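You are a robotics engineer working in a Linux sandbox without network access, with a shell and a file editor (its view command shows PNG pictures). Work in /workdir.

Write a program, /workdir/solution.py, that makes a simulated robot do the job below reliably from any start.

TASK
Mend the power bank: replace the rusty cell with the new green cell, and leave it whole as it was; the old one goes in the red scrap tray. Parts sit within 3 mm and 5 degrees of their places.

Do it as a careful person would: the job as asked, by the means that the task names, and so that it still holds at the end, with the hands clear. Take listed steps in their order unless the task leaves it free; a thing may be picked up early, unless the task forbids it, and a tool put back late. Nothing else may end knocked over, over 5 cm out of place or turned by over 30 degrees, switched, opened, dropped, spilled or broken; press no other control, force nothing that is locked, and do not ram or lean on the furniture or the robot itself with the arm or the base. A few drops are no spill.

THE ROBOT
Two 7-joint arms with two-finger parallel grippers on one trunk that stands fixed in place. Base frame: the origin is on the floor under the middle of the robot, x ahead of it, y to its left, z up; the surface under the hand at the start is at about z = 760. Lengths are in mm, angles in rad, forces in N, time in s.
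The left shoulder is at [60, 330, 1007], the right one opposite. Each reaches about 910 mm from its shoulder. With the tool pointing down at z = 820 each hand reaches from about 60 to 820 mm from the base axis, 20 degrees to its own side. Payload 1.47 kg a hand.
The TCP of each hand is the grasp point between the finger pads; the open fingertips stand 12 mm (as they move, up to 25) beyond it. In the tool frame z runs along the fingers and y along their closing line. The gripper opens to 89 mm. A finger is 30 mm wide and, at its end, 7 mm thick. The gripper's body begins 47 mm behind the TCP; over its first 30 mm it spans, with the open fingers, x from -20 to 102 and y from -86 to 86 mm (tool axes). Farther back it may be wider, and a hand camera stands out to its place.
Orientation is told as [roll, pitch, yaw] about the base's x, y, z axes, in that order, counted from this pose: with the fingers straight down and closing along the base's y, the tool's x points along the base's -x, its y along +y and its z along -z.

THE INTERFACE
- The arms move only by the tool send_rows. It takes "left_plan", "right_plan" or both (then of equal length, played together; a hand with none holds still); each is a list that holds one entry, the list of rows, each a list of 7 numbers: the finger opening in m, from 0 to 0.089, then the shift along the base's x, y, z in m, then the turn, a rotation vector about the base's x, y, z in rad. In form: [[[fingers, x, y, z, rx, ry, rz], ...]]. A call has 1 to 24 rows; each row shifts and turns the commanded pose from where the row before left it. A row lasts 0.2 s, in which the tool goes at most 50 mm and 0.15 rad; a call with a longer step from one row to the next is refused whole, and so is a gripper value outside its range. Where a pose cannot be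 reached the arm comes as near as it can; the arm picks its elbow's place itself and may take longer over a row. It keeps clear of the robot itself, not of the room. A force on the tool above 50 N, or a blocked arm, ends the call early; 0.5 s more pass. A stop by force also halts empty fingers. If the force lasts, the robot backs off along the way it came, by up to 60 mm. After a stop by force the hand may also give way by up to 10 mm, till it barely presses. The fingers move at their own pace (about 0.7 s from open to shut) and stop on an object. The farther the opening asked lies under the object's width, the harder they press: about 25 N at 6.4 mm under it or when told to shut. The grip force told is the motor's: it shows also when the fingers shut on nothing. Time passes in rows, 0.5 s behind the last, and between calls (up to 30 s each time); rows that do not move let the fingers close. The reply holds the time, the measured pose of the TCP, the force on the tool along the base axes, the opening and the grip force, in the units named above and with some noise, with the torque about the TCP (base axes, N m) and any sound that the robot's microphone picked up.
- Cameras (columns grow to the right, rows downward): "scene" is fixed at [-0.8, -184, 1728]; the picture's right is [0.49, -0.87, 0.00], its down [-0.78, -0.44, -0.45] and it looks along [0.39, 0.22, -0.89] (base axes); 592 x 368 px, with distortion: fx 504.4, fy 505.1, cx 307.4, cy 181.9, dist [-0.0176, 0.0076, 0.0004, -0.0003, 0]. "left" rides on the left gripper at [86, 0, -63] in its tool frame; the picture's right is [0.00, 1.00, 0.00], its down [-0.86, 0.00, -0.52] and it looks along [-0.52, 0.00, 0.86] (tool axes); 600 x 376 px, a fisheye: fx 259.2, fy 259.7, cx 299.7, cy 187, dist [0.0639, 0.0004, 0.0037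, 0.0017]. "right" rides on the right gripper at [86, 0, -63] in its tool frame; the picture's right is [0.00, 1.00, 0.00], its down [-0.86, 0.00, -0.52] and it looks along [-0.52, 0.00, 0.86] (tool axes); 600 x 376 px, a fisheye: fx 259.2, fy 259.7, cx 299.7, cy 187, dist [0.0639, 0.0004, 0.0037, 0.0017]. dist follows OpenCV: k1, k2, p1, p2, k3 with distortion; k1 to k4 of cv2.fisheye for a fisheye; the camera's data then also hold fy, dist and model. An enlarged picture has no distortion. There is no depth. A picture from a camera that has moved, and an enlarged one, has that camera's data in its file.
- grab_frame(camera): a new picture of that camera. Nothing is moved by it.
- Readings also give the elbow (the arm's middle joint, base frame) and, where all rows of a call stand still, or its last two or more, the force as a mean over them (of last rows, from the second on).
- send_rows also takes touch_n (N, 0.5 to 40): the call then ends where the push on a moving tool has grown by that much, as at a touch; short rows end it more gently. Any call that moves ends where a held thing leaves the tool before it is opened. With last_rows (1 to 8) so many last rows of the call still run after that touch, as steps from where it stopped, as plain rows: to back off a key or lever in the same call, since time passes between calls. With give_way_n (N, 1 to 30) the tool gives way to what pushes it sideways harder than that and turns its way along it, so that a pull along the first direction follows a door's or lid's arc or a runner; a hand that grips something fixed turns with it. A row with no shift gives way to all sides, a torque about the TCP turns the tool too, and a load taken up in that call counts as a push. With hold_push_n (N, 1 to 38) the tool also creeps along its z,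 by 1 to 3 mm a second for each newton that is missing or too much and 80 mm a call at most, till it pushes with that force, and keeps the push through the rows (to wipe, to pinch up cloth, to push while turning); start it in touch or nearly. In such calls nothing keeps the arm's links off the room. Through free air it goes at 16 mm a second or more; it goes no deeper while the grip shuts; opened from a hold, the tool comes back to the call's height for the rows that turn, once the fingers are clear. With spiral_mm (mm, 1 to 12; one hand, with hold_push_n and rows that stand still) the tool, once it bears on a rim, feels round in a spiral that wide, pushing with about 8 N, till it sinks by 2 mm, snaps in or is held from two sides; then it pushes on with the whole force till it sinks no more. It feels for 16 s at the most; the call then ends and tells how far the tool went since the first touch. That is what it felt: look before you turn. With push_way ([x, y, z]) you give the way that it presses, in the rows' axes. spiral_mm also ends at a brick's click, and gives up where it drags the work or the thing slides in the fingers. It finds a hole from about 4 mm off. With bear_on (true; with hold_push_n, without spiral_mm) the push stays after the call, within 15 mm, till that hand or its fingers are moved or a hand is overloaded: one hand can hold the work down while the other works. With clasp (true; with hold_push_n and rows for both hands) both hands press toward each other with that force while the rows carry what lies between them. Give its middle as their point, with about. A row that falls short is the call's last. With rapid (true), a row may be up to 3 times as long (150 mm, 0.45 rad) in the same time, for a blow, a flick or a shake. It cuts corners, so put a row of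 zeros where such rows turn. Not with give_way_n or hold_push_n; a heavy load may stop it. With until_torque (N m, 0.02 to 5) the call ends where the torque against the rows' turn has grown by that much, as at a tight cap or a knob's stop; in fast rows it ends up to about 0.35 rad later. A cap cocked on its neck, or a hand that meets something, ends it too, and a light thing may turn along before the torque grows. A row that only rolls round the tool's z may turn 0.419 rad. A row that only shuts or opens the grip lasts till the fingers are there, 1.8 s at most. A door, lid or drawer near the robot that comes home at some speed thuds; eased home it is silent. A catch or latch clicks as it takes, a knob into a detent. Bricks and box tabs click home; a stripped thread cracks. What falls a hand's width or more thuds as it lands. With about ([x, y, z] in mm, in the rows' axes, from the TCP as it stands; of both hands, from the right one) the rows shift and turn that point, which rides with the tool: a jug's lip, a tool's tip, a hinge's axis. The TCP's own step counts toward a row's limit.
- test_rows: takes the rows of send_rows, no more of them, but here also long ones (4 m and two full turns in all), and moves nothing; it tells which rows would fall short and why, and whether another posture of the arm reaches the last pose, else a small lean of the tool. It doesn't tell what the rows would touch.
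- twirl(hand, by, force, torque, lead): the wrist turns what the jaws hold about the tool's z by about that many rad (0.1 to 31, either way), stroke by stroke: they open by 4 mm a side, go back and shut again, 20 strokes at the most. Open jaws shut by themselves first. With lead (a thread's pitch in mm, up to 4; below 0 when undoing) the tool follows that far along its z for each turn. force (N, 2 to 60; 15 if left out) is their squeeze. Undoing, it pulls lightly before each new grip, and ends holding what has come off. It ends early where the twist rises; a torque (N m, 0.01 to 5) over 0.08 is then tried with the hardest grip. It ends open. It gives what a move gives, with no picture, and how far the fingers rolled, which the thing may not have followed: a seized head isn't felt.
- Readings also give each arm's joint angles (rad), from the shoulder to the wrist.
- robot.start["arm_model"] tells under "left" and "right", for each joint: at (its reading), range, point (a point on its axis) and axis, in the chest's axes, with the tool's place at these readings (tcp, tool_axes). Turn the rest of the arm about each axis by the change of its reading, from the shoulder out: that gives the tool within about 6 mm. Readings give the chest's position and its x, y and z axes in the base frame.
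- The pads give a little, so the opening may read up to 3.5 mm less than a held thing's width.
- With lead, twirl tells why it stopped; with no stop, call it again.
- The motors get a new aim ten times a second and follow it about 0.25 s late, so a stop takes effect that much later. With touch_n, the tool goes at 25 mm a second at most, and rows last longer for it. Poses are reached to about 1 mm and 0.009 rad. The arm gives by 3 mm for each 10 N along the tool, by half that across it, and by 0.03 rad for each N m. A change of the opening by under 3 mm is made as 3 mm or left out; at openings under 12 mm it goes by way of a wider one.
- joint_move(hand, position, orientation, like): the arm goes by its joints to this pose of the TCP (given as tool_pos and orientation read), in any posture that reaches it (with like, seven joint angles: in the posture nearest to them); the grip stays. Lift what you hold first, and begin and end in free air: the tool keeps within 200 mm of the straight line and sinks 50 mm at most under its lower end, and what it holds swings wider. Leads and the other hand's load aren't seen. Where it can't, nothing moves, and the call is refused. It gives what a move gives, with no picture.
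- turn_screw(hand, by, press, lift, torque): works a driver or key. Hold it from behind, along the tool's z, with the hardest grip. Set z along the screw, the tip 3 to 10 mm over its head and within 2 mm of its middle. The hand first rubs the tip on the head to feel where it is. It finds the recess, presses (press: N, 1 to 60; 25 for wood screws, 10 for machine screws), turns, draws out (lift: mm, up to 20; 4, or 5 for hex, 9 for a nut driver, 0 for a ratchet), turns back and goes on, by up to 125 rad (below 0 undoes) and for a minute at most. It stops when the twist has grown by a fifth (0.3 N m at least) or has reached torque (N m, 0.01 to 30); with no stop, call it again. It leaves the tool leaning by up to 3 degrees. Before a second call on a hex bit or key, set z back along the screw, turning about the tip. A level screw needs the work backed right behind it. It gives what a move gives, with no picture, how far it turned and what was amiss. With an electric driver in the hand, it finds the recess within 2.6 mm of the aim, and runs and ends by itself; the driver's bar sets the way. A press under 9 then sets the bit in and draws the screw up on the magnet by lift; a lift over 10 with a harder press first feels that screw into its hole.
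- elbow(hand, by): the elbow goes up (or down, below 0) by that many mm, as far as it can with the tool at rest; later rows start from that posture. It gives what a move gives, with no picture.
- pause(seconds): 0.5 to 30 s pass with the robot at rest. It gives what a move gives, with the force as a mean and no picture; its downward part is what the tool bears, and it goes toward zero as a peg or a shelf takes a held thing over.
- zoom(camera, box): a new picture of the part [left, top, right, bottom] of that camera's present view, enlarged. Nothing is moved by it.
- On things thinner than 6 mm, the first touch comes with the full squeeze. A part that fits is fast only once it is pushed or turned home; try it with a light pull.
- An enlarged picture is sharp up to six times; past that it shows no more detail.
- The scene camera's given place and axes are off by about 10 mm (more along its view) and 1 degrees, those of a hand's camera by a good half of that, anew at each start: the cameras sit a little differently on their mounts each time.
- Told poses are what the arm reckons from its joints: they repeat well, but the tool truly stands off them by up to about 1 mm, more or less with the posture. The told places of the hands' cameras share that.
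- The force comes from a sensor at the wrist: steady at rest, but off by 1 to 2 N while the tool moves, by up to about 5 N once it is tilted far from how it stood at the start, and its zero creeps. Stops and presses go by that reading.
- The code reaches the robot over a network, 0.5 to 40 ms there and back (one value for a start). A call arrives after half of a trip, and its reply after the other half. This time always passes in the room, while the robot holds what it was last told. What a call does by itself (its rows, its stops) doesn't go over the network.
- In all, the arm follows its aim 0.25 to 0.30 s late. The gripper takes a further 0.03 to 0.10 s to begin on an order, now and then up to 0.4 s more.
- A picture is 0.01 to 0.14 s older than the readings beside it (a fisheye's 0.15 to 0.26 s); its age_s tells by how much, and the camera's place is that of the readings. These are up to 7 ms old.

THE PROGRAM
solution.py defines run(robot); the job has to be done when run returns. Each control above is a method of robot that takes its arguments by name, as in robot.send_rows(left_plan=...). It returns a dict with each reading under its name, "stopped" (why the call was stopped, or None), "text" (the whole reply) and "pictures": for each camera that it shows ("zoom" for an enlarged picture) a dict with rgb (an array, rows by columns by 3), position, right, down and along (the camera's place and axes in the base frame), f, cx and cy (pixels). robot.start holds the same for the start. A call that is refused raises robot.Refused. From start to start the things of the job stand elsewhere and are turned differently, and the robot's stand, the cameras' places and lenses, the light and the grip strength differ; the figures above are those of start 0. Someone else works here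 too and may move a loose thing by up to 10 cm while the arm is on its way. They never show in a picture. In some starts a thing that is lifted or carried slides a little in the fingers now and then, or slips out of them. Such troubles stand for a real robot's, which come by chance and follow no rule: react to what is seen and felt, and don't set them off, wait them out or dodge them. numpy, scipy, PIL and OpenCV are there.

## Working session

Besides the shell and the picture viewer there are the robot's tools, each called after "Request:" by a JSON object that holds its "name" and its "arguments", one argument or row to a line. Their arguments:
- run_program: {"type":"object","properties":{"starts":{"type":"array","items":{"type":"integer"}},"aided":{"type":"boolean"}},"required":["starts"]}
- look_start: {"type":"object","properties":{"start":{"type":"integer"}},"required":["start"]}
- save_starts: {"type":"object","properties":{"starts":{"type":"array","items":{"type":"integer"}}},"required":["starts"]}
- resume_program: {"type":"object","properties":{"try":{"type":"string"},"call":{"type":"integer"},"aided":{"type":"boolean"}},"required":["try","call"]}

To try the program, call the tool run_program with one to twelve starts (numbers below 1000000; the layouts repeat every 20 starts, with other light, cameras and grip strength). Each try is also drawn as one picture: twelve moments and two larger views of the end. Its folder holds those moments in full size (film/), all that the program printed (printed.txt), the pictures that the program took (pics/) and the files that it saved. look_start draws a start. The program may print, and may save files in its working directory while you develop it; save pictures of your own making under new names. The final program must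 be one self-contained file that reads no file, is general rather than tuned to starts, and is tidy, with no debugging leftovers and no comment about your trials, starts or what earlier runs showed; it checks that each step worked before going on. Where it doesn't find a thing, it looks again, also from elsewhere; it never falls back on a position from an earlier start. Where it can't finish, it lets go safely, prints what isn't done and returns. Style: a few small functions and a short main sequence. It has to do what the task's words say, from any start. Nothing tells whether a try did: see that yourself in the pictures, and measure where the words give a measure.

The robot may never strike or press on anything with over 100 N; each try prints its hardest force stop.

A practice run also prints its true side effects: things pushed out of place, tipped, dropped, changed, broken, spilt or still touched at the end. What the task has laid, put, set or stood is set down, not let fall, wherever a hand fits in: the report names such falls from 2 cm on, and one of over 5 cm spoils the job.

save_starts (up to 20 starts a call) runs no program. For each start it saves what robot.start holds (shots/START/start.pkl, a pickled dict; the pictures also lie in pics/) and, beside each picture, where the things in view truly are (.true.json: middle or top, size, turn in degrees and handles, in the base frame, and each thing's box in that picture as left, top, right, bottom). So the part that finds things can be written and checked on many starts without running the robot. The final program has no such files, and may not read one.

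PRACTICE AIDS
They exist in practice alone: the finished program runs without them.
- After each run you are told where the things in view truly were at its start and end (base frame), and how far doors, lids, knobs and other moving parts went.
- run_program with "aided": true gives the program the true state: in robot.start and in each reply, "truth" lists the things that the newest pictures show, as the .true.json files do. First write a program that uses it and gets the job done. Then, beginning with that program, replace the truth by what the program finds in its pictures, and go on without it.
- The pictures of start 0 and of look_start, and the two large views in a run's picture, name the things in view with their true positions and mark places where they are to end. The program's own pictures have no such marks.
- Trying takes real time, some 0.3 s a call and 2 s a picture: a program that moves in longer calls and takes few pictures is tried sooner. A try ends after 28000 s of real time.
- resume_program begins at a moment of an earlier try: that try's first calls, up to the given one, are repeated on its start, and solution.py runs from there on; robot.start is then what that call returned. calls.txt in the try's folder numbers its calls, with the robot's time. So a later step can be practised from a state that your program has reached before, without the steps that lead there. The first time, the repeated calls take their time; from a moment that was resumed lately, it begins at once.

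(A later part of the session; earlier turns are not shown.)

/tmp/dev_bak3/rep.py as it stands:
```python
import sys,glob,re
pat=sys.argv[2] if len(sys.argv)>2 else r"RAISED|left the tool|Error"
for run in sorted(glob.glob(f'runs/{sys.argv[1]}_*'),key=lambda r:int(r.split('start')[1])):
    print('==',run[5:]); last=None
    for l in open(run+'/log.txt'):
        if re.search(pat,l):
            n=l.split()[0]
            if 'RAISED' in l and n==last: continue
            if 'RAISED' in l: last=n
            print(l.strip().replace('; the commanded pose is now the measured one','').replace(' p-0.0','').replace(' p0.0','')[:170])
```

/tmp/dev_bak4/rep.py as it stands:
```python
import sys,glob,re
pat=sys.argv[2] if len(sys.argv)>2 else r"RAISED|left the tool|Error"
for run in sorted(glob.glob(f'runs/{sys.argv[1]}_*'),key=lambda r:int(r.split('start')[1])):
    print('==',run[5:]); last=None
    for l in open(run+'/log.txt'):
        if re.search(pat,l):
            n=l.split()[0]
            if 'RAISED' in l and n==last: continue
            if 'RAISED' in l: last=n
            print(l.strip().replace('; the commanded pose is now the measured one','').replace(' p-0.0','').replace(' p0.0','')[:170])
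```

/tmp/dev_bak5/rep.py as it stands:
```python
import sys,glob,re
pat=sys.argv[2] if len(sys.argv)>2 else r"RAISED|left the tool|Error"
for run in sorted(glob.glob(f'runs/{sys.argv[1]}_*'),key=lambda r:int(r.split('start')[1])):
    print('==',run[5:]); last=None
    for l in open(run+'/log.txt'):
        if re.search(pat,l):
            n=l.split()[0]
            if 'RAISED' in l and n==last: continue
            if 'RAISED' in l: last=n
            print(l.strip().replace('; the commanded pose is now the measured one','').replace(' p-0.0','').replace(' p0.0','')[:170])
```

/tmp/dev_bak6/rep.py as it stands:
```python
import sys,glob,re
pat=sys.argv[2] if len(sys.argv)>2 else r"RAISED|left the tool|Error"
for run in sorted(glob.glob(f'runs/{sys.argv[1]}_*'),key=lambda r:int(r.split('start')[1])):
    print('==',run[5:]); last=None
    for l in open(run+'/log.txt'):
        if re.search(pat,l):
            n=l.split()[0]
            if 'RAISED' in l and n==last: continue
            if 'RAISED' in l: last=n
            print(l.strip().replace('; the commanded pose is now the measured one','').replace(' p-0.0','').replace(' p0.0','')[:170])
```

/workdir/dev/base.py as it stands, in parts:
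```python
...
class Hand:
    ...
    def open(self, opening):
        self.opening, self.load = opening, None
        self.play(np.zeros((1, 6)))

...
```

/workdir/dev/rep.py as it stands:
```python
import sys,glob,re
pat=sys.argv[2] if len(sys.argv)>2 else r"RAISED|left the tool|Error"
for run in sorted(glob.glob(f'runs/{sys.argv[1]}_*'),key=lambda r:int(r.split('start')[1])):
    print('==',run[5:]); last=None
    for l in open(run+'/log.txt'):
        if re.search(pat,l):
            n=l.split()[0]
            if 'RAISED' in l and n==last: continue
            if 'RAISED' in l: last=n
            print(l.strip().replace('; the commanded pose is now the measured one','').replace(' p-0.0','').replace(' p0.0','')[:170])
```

```bash
cd /workdir && python dev/rep.py 056 'RAISED|CHAOS' | head -60; grep -n "fit_new_cell\|scrap_old_cell" runs/056_start82/log.txt | head; grep -n "scrap_old_cell" runs/056_start81/log.txt
```

```text
== 056_start80
#58 CHAOS drops power bank (328.7 -300.5 798.7 y-18.7 p0.1)
#60 travel [(323.0 -306.8 833.2 y90.0 p-25.8)] RAISED the power bank slipped out of the fingers
#83 CHAOS drops lid (323.0 -310.3 840.6 y-89.8 p25.4)
#85 draw_off [] RAISED the lid slipped out of the fingers
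#215 CHAOS drops case (321.4 -286.6 812.0 y90.3 p-26.9)
#217 travel [(323.0 -322.0 794.4 y90.0)] RAISED the case slipped out of the fingers
#263 grip [new cell (510.6 -167.3 760.0 y0.4)] RAISED the new cell is not between the fingers
== 056_start81
#53 CHAOS drops power bank (447.1 -148.8 798.6 y65.8)
#55 travel [(372.5 -200.3 832.6 y90.0 p-25.8)] RAISED the power bank slipped out of the fingers
#161 CHAOS drops rusty cell (363.3 182.2 790.3 y-89.9)
#163 travel [(364.8 241.3 823.4 y-90.5 p3.4)] RAISED the rusty cell slipped out of the fingers
== 056_start82
#140 CHAOS drops rusty cell (418.6 142.0 788.7 y-80.3 p0.2)
#142 travel [(418.3 161.9 824.2 y-77.9)] RAISED the rusty cell slipped out of the fingers
#207 grip [middle clip (538.7 -580.8 760.0 y90.0)] RAISED the middle clip is not between the fingers
#263 press_home [middle clip] RAISED the middle clip did not snap home
#323 press_home [middle clip] RAISED the middle clip did not snap home
#410 offer [(445.3 -382.3 760.0 y-91.5)] RAISED the middle clip does not find its seat
#466 press_home [middle clip] RAISED the middle clip did not snap home
#530 press_home [middle clip] RAISED the middle clip did not snap home
#591 press_home [middle clip] RAISED the middle clip did not snap home
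#708 press_home [end clip] RAISED the end clip did not snap home
== 056_start83
#66 CHAOS drops lid (319.3 -379.1 840.9 y-89.6 p26.0)
#68 draw_off [] RAISED the lid slipped out of the fingers
#81 CHAOS drops case (318.6 -360.2 811.0 y90.5 p-26.0)
#83 travel [(318.5 -390.6 794.7 y90.0)] RAISED the case slipped out of the fingers
== 056_start84
#85 CHAOS drops end clip (524.7 -259.0 858.6 y89.3 p-25.4)
#87 travel [(577.0 -341.4 793.8 y90.0)] RAISED the end clip slipped out of the fingers
#155 CHAOS drops case (481.0 -222.8 795.3 y90.4 p0.4)
#157 travel [(482.0 -257.9 809.8 y90.0 p-25.8)] RAISED the case slipped out of the fingers
#174 travel [(482.0 -258.3 809.9 y90.0 p-25.8)] RAISED the case slipped out of the fingers
#283 travel [(558.2 -204.4 823.5 y-89.9)] RAISED the new cell slipped out of the fingers
#385 take [end clip (483.2 -183.7 781.5 y89.8)] RAISED the end clip was hemmed in
#416 travel [(577.0 -581.3 795.7 y90.0)] RAISED the end clip slipped out of the fingers
#511 check_hold [] RAISED the end clip was not top up
#528 travel [(572.9 -293.1 818.8 y89.6)] RAISED the end clip slipped out of the fingers
== 056_start85
#65 CHAOS drops lid (388.0 -397.6 840.8 y-90.0 p26.0)
#67 draw_off [] RAISED the lid slipped out of the fingers
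#185 CHAOS drops case (385.5 -379.0 810.1 y90.5 p-25.4)
#187 travel [(387.5 -408.0 795.2 y90.0)] RAISED the case slipped out of the fingers
#203 CHAOS drops rusty cell (371.3 -364.9 780.6 y-89.5)
#205 scrap_old_cell [] RAISED the rusty cell slipped out of the fingers
125:#142 scrap_old_cell [] RAISED the rusty cell slipped out of the fingers
136:#152 scrap_old_cell [] -> None 
170:#193 fit_new_cell [] -> None 
138:#163 scrap_old_cell [] RAISED the rusty cell slipped out of the fingers
158:#181 scrap_old_cell [] -> None 
```

View /workdir/runs/056_start82/film.png

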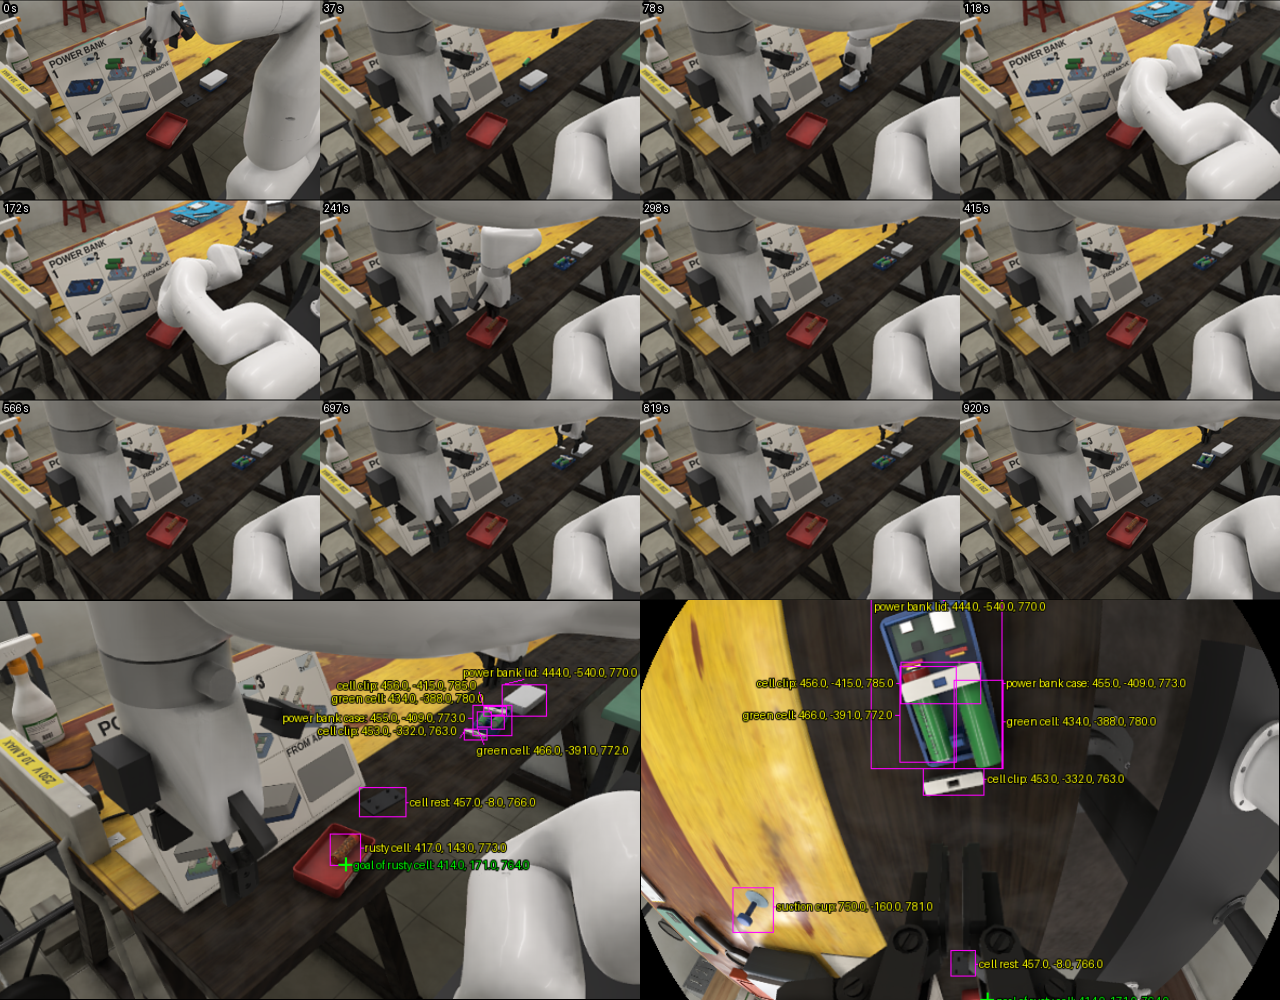

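```bash
cd /workdir && sed -n 136,260p runs/056_start82/log.txt | grep -v "^#[0-9]* travel" | cut -c1-230
```

```text
#152 scrap_old_cell [] -> None 
#157 truth case [444 -381 773] -91/0; green [572 -263 769] -76/36; green [459 -367 772] -91/9; lid [444 -540 770] -90/0
#157 measure [case (444.8 -380.8 760.0 y-90.7 p-0.0)] 3 -> (444.8 -380.5 760.0 y-90.7 p-0.0) 0.95 0.95
#157 contents new cell 0.70 -0.62
#157 contents None -0.56 -0.64
#161 truth case [444 -381 773] -91/0; green [572 -263 769] -76/36; lid [444 -540 770] -90/0
#161 measure [new cell (569.6 -261.1 760.0 y104.2 p-0.0)] 3 -> (573.7 -265.8 757.7 y-76.4 p-7.3) 0.71 0.71 0.86 0.84 0.61 0.86 0.84 0.84
#169 feel [(572.4 -262.2 786.7 y103.6 p7.3) 3] -> 0.8 r(572.4 -262.5 787.5 y103.5 p7.3) F[-0.5 -0.8  2.6] op25.3/0.6
#170 grip [new cell (573.7 -265.8 757.7 y-76.4 p-7.3)] -> None r(572.5 -262.1 787.6 y103.6 p7.3) F[-0.5  0.2  3. ] op18.0/17.1
#170 seize [new cell (573.7 -265.8 757.7 y-76.4 p-7.3) (572.4 -262.2 786.7 y103.6 p7.3)] -> True (-0.0 0.0 30.1 y180.0 p-0.0) clear 167
#170 take [new cell (430.5 -365.3 762.6 y-90.7 p-0.0)] -> None 
#175 truth case [444 -381 773] -91/0; green [520 -365 807] -91/37; green [459 -367 772] -91/9; lid [444 -540 770] -90/0
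#175 inhand new cell [  1.5   0.5 -18.3] yaw 0 tilt 37 hold (-0.0 0.0 30.1 y180.0 p-0.0)
#175 measure [case (444.8 -380.5 760.0 y89.3 p-0.0)] 4 -> (444.9 -380.4 759.8 y-90.7 p-0.0) 0.93 0.93
#177 truth case [444 -381 773] -91/0; green [520 -365 807] -91/37; green [459 -367 772] -91/9; lid [444 -540 770] -90/0
#177 inhand new cell [  1.5   0.5 -18.3] yaw 0 tilt 37 hold (-0.0 0.0 30.1 y180.0 p-0.0)
#177 measure [new cell (520.5 -366.5 795.2 y-90.6 p-0.0)] 1 -> (520.5 -366.4 795.2 y-90.6 p-0.0) 0.65 0.60
#177 check_hold [] -> None (0.1 -0.0 30.1 y180.0 p-0.0)
#180 bring [new cell (430.5 -365.3 762.6 y-90.7 p-0.0)] -> None 
#183 feel [(430.5 -365.4 793.7 y89.3 p-0.0)] -> 5.5 r(430.8 -364.9 799.2 y89.0 p-0.2) F[ 0.6  0.3 -0.4] op18.0/17.2
#187 feel [(430.5 -364.7 793.7 y89.3 p-0.0)] -> 4.1 r(430.9 -364.3 797.8 y89.0 p-0.3) F[ 0.4  0.1 -0.4] op18.0/17.1
#193 truth case [445 -380 773] -92/0; green [431 -363 779] -91/46; green [460 -366 772] -92/9; lid [444 -540 770] -90/0
#193 measure [case (444.8 -380.5 760.0 y-90.7 p-0.0)] 3 -> (445.9 -380.3 760.0 y-91.1 p-0.0) 0.81 0.84
#193 contents new cell 0.73 -0.66
#193 contents new cell 0.71 -0.62
#193 fit_new_cell [] -> None 
#195 truth case [445 -380 773] -92/0; green [431 -363 779] -91/46; green [460 -366 772] -92/9; lid [444 -540 770] -90/0
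#195 measure [case (445.9 -380.3 760.0 y-91.1 p-0.0)] 3 -> (445.9 -380.2 760.0 y-91.2 p-0.0) 0.88 0.89
#199 truth case [445 -380 773] -92/0; green [431 -363 779] -91/46; clip [538 -500 763] -90/0; clip [538 -580 763] -90/0; lid [444 -540 770] -90/0
#199 measure [middle clip (539.5 -581.0 760.0 y90.0 p-0.0)] 3 -> (538.7 -580.8 760.0 y90.0 p-0.0) 1.00 0.99 0.28 1.00 0.99 0.19
#205 feel [(538.7 -580.8 783.5 y90.0 p-0.0) 3] -> 0.2 r(539.2 -580.3 783.7 y90.0 p0.0) F[ 0.6  0.3 -0.1] op62.0/0.1
#207 grip [middle clip (538.7 -580.8 760.0 y90.0 p-0.0)] RAISED the middle clip is not between the fingers
#207 seize [middle clip (538.7 -580.8 760.0 y90.0 p-0.0) (538.7 -580.8 783.5 y90.0 p-0.0)] RAISED the middle clip is not between the fingers
#207 take [middle clip (445.8 -386.2 781.5 y88.8 p-0.0)] RAISED the middle clip is not between the fingers
#207 bring [middle clip (445.8 -386.2 781.5 y88.8 p-0.0)] RAISED the middle clip is not between the fingers
#207 snap_on [middle clip] RAISED the middle clip is not between the fingers
#207 fit_clips [] RAISED the middle clip is not between the fingers
#208 recover [] -> None 
#212 truth case [445 -380 773] -92/0; green [431 -363 779] -91/46; green [460 -366 772] -92/9; lid [444 -540 770] -90/0
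#212 measure [case (445.9 -380.2 760.0 y-91.2 p-0.0)] 3 -> (445.9 -380.2 760.0 y-91.3 p-0.0) 0.94 0.94
#216 truth case [445 -380 773] -92/0; green [431 -363 779] -91/46; clip [538 -500 763] -90/0; lid [444 -540 770] -90/0
#216 measure [middle clip (538.7 -580.8 760.0 y90.0 p-0.0)] 3 -> None 0.00 0.00 0.00 0.00 0.00 0.00 0.00 0.00 0.00 0.00
#218 truth case [445 -380 773] -92/0; green [431 -363 779] -91/46; green [460 -366 772] -92/9; clip [538 -500 763] -90/0; clip [568 -665 763] -56/0; lid [444 -540 770] -90/0
#218 measure [middle clip (539.2 -501.2 760.0 y90.0 p-0.0)] 3 -> (539.5 -501.2 760.0 y90.0 p-0.0) 1.00 0.57 0.64 1.00 0.57 0.62
#218 measure [middle clip (569.4 -665.7 760.0 y123.7 p-0.0)] 3 -> (569.2 -665.7 760.0 y123.8 p-0.0) 1.00 1.00 0.36 1.00 1.00 0.24
#218 measure [middle clip (445.8 -386.1 781.5 y-91.3 p-0.0)] 4 -> None 0.00 0.00 0.00 0.00
#218 measure [middle clip (446.1 -374.2 781.5 y88.7 p-0.0)] 4 -> None 0.00 0.00 0.00 0.00
#220 truth case [445 -380 773] -92/0; green [431 -363 779] -91/46; green [460 -366 772] -92/9; clip [538 -500 763] -90/0; clip [568 -665 763] -56/0; lid [444 -540 770] -90/0
#220 measure [middle clip (539.5 -501.2 760.0 y90.0 p-0.0)] 3 -> (539.1 -500.3 760.0 y90.0 p-0.0) 1.00 0.82 0.47 1.00 0.82 0.23
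#222 truth case [445 -380 773] -92/0; green [431 -363 779] -91/46; green [460 -366 772] -92/9; clip [538 -500 763] -90/0; clip [568 -665 763] -56/0; lid [444 -540 770] -90/0
#222 measure [middle clip (569.2 -665.7 760.0 y123.8 p-0.0)] 3 -> (569.1 -665.5 760.0 y124.0 p-0.0) 1.00 1.00 0.49 1.00 1.00 0.14
#222 find [middle clip] -> (569.2 -665.7 760.0 y123.8 p-0.0) 
#227 truth case [445 -380 773] -92/0; green [431 -363 779] -91/46; green [460 -366 772] -92/9; clip [538 -500 763] -90/0; clip [568 -665 763] -56/0; lid [444 -540 770] -90/0
#227 measure [middle clip (569.2 -665.7 760.0 y123.8 p-0.0)] 3 -> (569.4 -665.9 760.0 y123.8 p-0.0) 1.00 1.00 0.25 1.00 1.00 0.29
#234 feel [(569.4 -665.9 783.5 y123.8 p-0.0) 3] -> -0.0 r(569.6 -665.7 783.5 y123.7 p-0.2) F[ 0.5  0.4 -0.2] op62.0/0.1
#235 grip [middle clip (569.4 -665.9 760.0 y123.8 p-0.0)] -> None r(569.4 -666.2 784.0 y123.7 p-0.1) F[0.4 0.2 0. ] op49.3/24.8
#235 seize [middle clip (569.4 -665.9 760.0 y123.8 p-0.0) (569.4 -665.9 783.5 y123.8 p-0.0)] -> True (-0.2 0.0 24.0 y-0.0 p-0.0) clear 589
#235 take [middle clip (445.8 -386.1 781.5 y88.7 p-0.0)] -> None 
#240 truth case [445 -380 773] -92/0; green [431 -363 779] -91/46; green [460 -366 772] -92/9; clip [538 -500 763] -90/0; clip [535 -388 799] -91/0; lid [444 -540 770] -90/0
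#240 inhand middle clip [  0.6   0.9 -20.7] yaw 0 tilt 0 hold (-0.2 0.0 24.0 y-0.0 p-0.0)
#240 measure [case (445.9 -380.2 760.0 y88.7 p-0.0)] 4 -> (446.3 -379.7 759.3 y-92.1 p-0.0) 0.74 0.76
#242 truth case [445 -380 773] -92/0; green [431 -363 779] -91/46; green [460 -366 772] -92/9; clip [538 -500 763] -90/0; clip [535 -388 799] -91/0; lid [444 -540 770] -90/0
#242 inhand middle clip [  0.6   0.8 -20.7] yaw 0 tilt 0 hold (-0.2 0.0 24.0 y-0.0 p-0.0)
#242 measure [middle clip (535.8 -388.4 795.7 y88.6 p-0.1)] 1 -> (535.8 -388.2 795.7 y88.6 p-0.1) 0.62 0.71 0.40 0.62 0.71 0.40
#242 check_hold [] -> None (-0.5 0.0 24.0 y-0.0 p0.0)
#245 bring [middle clip (445.8 -386.1 781.5 y88.7 p-0.0)] -> None 
#246 feel [(445.8 -387.0 814.5 y88.7 p0.0)] -> 0.6 r(445.9 -387.1 815.1 y88.7 p-0.2) F[0.5 0.3 0.2] op49.3/25.4
#251 press [(445.8 -387.0 798.5 y88.7 p0.0) 13] -> None r(446.0 -387.4 806.6 y88.8 p0.1) F[0.8 0.9 1.1] op49.3/25.2
#253 offer [(445.9 -380.2 760.0 y-91.3 p0.0)] -> None 
#259 press [(435.9 -387.0 788.0 y88.8 p-0.0) 32] -> None r(447.1 -387.9 813.9 y88.9 p-0.2) F[-0.7 -0.1  3.4] op0.0/19.3
#262 press [(435.9 -387.0 788.0 y88.8 p-0.0) 40] -> None r(446.4 -386.8 813.6 y89.0 p0.1) F[-0.7 -0.3  3.7] op0.0/19.1
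#263 press_home [middle clip] RAISED the middle clip did not snap home
#263 snap_on [middle clip] RAISED the middle clip did not snap home
#263 fit_clips [] RAISED the middle clip did not snap home
#265 recover [] -> None 
#268 truth case [445 -382 773] -92/0; green [431 -363 779] -92/46; green [460 -368 772] -93/9; clip [538 -500 763] -90/0; clip [445 -388 786] -88/2; lid [444 -540 770] -90/0
#268 measure [middle clip (445.9 -387.0 782.6 y88.8 p0.1)] 4 -> (445.8 -388.0 782.9 y90.2 p0.1) 1.00 1.00 1.00 0.93
#273 feel [(445.9 -388.0 806.4 y90.2 p0.1) 3] -> 0.2 r(446.2 -388.6 806.6 y90.5 p0.1) F[0.5 0.4 0.2] op62.0/0.1
#274 grip [middle clip (445.8 -388.0 782.9 y90.2 p0.1)] -> None r(446.0 -388.6 806.6 y90.0 p0.1) F[0.6 0.3 0.1] op49.3/24.0
#274 seize [middle clip (445.8 -388.0 782.9 y90.2 p0.1) (445.9 -388.0 806.4 y90.2 p0.1)] -> True (-0.6 0.0 23.7 y-0.0 p-0.0) clear 311
#274 take [middle clip] -> None 
#279 feel [(539.5 -581.7 771.7 y90.0 p-0.0)] -> 12.3 r(539.6 -581.5 784.0 y90.1 p-0.2) F[0.5 0.2 0.3] op49.3/24.4
#279 lower [(539.5 -581.1 760.0 y90.0 p-0.0)] -> 0.3 
#285 truth case [445 -382 773] -92/0; green [431 -363 779] -92/46; green [460 -368 772] -93/9; clip [538 -500 763] -90/0; clip [539 -581 763] -88/0; lid [444 -540 770] -90/0
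#285 measure [case (445.9 -380.2 760.0 y-91.3 p-0.0)] 3 -> (446.2 -381.8 760.0 y-91.5 p-0.0) 0.89 0.90
#289 truth case [445 -382 773] -92/0; green [431 -363 779] -92/46; green [460 -368 772] -93/9; clip [538 -500 763] -90/0; clip [539 -581 763] -88/0; lid [444 -540 770] -90/0
#289 measure [middle clip (539.6 -580.8 760.0 y90.1 p-0.0)] 3 -> (539.9 -581.2 760.0 y90.4 p-0.0) 1.00 0.98 0.46 1.00 0.98 0.26
#296 feel [(539.9 -581.2 783.5 y90.4 p-0.0) 3] -> -0.5 r(540.3 -581.1 783.0 y90.4 p-0.0) F[0.4 0.3 0.1] op62.0/0.1
#297 grip [middle clip (539.9 -581.2 760.0 y90.4 p-0.0)] -> None r(540.3 -581.2 783.9 y90.4 p-0.0) F[0.9 0.3 2.7] op49.3/24.6
#297 seize [middle clip (539.9 -581.2 760.0 y90.4 p-0.0) (539.9 -581.2 783.5 y90.4 p-0.0)] -> True (0.0 0.0 23.9 y0.0 p-0.0) clear 504
#297 take [middle clip (446.0 -387.8 781.5 y88.5 p-0.0)] -> None 
#302 truth case [445 -382 773] -92/0; green [431 -363 779] -92/46; green [460 -368 772] -93/9; clip [538 -500 763] -90/0; clip [535 -389 798] -90/0; lid [444 -540 770] -90/0
#302 inhand middle clip [  0.5   0.7 -20.7] yaw 2 tilt 0 hold (0.0 0.0 23.9 y0.0 p-0.0)
#302 measure [case (446.2 -381.8 760.0 y88.5 p-0.0)] 4 -> (446.0 -381.8 759.4 y-91.2 p-0.0) 0.76 0.75
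#304 truth case [445 -382 773] -92/0; green [431 -363 779] -92/46; green [460 -368 772] -93/9; clip [538 -500 763] -90/0; clip [535 -389 798] -90/0; lid [444 -540 770] -90/0
#304 inhand middle clip [  0.5   0.7 -20.7] yaw 2 tilt 0 hold (0.0 0.0 23.9 y0.0 p-0.0)
#304 measure [middle clip (535.6 -389.5 794.8 y88.3 p0.0)] 1 -> (535.6 -389.5 794.8 y88.3 p0.0) 0.63 0.74 0.41 0.63 0.74 0.41
#304 check_hold [] -> None (-0.0 0.0 23.9 y-0.0 p0.0)
```

```bash
cd /workdir && sed -n 128,160p runs/056_start81/log.txt | grep -v "^#[0-9]* travel" | cut -c1-200; ls runs/056_start81/pics | awk -F_ '$1>=170 && $1<=182' | grep png; python - <<'E'
import glob,re,collections
vals=[]
for f in sorted(glob.glob('/workdir/runs/05[0-6]_*/log.txt')+glob.glob('/workdir/runs/04[0-9]_*/log.txt')+glob.glob('/workdir/runs/039_*/log.txt')):
    for l in open(f):
        m=re.match(r'#\d+ feel \[\(\S+ \S+ 793\.7 .*\] -> (\S+) .* op(\S+)/',l)
        if m: vals.append((float(m[2])<19.5,float(m[1])))
for load in (True,False):
    print(load,sorted(v for l,v in vals if l==load))
E
```

```text
#149 truth case [372 -185 773] -90/0; green [416 -38 769] -133/0; green [386 -170 772] -90/9; lid [373 -345 770] -90/0; rusty [357 -171 772] -90/10
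#149 measure [case (371.3 -184.9 760.0 y90.3 p-0.0)] 3 -> (371.5 -185.0 760.0 y-89.8 p-0.0) 0.99 0.99
#149 contents new cell 0.73 -0.71
#149 contents rusty cell -0.42 0.32
#157 feel [(356.9 -170.0 793.7 y-89.8 p-0.0)] -> 2.8 r(357.3 -169.7 796.5 y-89.6 p0.2) F[ 0.4  0.4 -0.7] op21.6/0.1
#158 grip [rusty cell (356.9 -170.0 762.6 y-89.8 p-0.0)] -> None r(357.3 -169.7 796.4 y-89.6 p0.2) F[ 0.4  0.3 -0.5] op18.1/23.9
#161 CHAOS drops rusty cell (363.3 182.2 790.3 y-89.9 p0.0)
#163 look_in_tray [] RAISED the rusty cell slipped out of the fingers
#163 scrap_old_cell [] RAISED the rusty cell slipped out of the fingers
#164 recover [] -> None 
#168 truth case [373 -184 773] -90/0; green [416 -38 769] -133/0; green [387 -170 772] -89/9; lid [373 -345 770] -90/0
#168 measure [case (371.5 -185.0 760.0 y-89.8 p-0.0)] 3 -> (372.0 -184.7 760.0 y-89.4 p-0.0) 0.94 0.94
#168 contents new cell 0.70 -0.69
#168 contents None -0.61 -0.72
#172 truth case [373 -184 773] -90/0; green [416 -38 769] -133/0; lid [373 -345 770] -90/0; rusty [371 209 783] -100/32
#172 measure [scrap tray (365.8 255.0 760.0 y89.6 p-0.0)] 3 -> None 0.12 0.14
#174 truth case [373 -184 773] -90/0; green [416 -38 769] -133/0; lid [373 -345 770] -90/0; rusty [371 209 783] -100/32
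#174 measure [scrap tray (367.8 234.4 760.0 y84.5 p-0.0)] 3 -> (366.6 239.8 760.0 y84.0 p-0.0) 0.76 0.81
#176 truth case [373 -184 773] -90/0; green [416 -38 769] -133/0; lid [373 -345 770] -90/0; rusty [371 209 783] -100/32
#176 measure [scrap tray (366.6 239.8 760.0 y84.0 p-0.0)] 3 -> (367.0 241.3 760.0 y84.1 p-0.0) 0.81 0.82
#176 find [scrap tray] -> (366.6 239.8 760.0 y84.0 p-0.0) 
#181 truth case [373 -184 773] -90/0; green [416 -38 769] -133/0; lid [373 -345 770] -90/0; rusty [371 209 783] -100/32
#181 measure [scrap tray (366.6 239.8 760.0 y84.0 p-0.0)] 3 -> (367.4 240.9 760.0 y84.1 p-0.0) 0.84 0.84
#181 look_in_tray [] -> True 
#181 scrap_old_cell [] -> None 
#185 truth case [373 -184 773] -90/0; green [416 -38 769] -133/0; green [387 -170 772] -89/9; lid [373 -345 770] -90/0; rusty [371 209 783] -100/32
178_zoom.png
True [0.8, 0.8, 0.9, 0.9, 0.9, 1.0, 1.0, 1.0, 1.0, 1.0, 1.0, 1.1, 1.2, 1.2, 1.2, 1.2, 1.3, 1.3, 1.3, 1.3, 1.3, 1.3, 1.3, 1.4, 1.4, 1.4, 1.4, 1.4, 1.4, 1.4, 1.4, 1.5, 1.5, 1.5, 1.5, 1.5, 1.6, 1.6, 1.6, 1.6, 1.7, 1.7, 1.7, 1.8, 1.8, 1.8, 1.9, 2.0, 4.1, 5.5]
False [0.7, 0.8, 0.9, 0.9, 0.9, 1.2, 1.3, 1.4, 1.4, 1.4, 1.5, 1.5, 1.6, 1.6, 1.8, 1.8, 1.9, 1.9, 2.2, 2.3, 2.3, 2.3, 2.3, 2.4, 2.4, 2.5, 2.6, 2.6, 2.6, 2.6, 2.7, 2.7, 2.7, 2.7, 2.7, 2.8, 2.8, 2.9, 2.9, 2.9, 2.9, 3.0, 3.0, 3.0, 3.1, 3.1, 3.1, 3.2, 3.2, 3.2, 3.2, 3.2, 3.3, 3.3, 3.4, 3.4, 3.4, 3.5, 3.6, 3.6, 3.6, 3.7, 3.7, 3.8]
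```

View /workdir/runs/056_start81/pics/178_zoom.png

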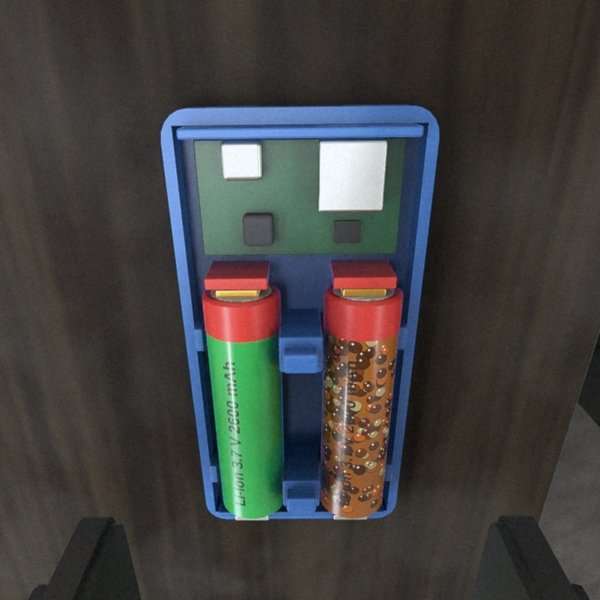

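```bash
cd /workdir && python dev/ov.py runs/056_start81 181 && python - <<'E'
from PIL import Image
a=Image.open('/workdir/pics/m.png'); print(a.size)
E
cat dev/ov.py dev/res.py
```

```text
(500, 500)
import pickle,sys,re,os
exec(open('dev/base.py').read()); exec(open('dev/vis.py').read()); exec(open('dev/job.py').read())
def load(run):
    import glob
    files=sorted((f for f in glob.glob(f'{run}/pics/*.png') if not os.path.basename(f).startswith('000')),key=lambda f:int(os.path.basename(f).split('_')[0]))
    shots=pickle.load(open(f'{run}/shots.pkl','rb'))
    if len(files)==len(shots)+1: files=files[1:]
    if len(files)!=len(shots): print('picture count differs',len(files),len(shots))
    return {n:({**meta,'rgb':cv2.imread(f)[...,::-1].copy()},cam,hand) for f,(n,meta,cam,hand) in zip(files,shots)}
def draw(p,cam,pts,im=None,col=(255,255,0)):
    im=p['rgb'].copy() if im is None else im
    uv=pixels(p,carry(np.linalg.inv(cam),pts)); cv2.polylines(im,[cv2.convexHull((uv*16).astype(np.int32))],True,col,1,cv2.LINE_AA,4); return im
def grid(ims,n,size=450):
    ims=[cv2.resize(i,(size,int(size*i.shape[0]/i.shape[1])),interpolation=cv2.INTER_AREA) for i in ims]
    ims=[np.pad(i,((0,size-i.shape[0]),(0,0),(0,0))) for i in ims]
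    ims+= [ims[0]*0]*(-len(ims)%n)
    cv2.imwrite('pics/m.png',np.vstack([np.hstack(ims[i:i+n]) for i in range(0,len(ims),n)])[...,::-1])
if __name__=='__main__':
    run=sys.argv[1]; S=load(run); ims=[]
    PARTS={p.name:p for p in (BANK,LID,CASE,*CLIPS,NEW_CELL,OLD_CELL,TRAY)}
    for n in map(int,sys.argv[2:]):
        p,cam,_=S[n]; im=p['rgb'].copy()
        for l in open(f'{run}/log.txt'):
            m=re.match(rf'#{n} +measure \[([a-z ]+) \(.*-> \(([-\d.]+) ([-\d.]+) ([-\d.]+) y([-\d.]+) p([-\d.]+)',l)
            if m:
                v=list(map(float,m.groups()[1:])); draw(p,cam,carry(frame(*v[:3],*np.radians(v[3:])),PARTS[m[1]].outlines[0]),im)
        cv2.putText(im,str(n),(5,25),0,.8,(255,255,0),2); ims.append(im)
    grid(ims,min(len(ims),3) if len(ims)<7 else 4,500 if len(ims)<7 else 400)
"""usage: res.py RUN STEP expfile : builds solution.py that restores the job's state after that step and runs experiment(job)"""
import sys,pickle
run,step,exp=sys.argv[1].replace('_','_start'),sys.argv[2],sys.argv[3]
S=pickle.load(open(f'runs/{run}/states.pkl','rb'))[step]; S['leaflet']=[float(v) for v in S['leaflet']]
src=''.join(open(f'dev/{f}.py').read() for f in ('base','vis','job','m1'))
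src+=f'''
def run(robot):
    S = {S}
    robot.start = {{**robot.start, "pictures": {{"right": S["lens"]}}}}
    job = Job(robot); P = {{p.name: p for p in (BANK, CASE, LID, *CLIPS, NEW_CELL, OLD_CELL, TRAY)}}
    job.right.opening = float(job.right.read("opening")); job.left.opening = float(job.left.read("opening"))
    job.mount, job.bench, job.stance = [np.array(S[k]) for k in ("mount", "bench", "stance")]
    job.leaflet = Leaflet.__new__(Leaflet); job.leaflet.foot, job.leaflet.edge = S["leaflet"]
    job.places, job.origins = [{{P[n]: np.array(v) for n, v in S[k].items()}} for k in ("places", "origins")]
    job.fast = [P[n] for n in S["fast"]]
    experiment(job)
'''+open(exp).read()+open('dev/log.py').read()
open('solution.py','w').write(src); print('call',S['call'])
```

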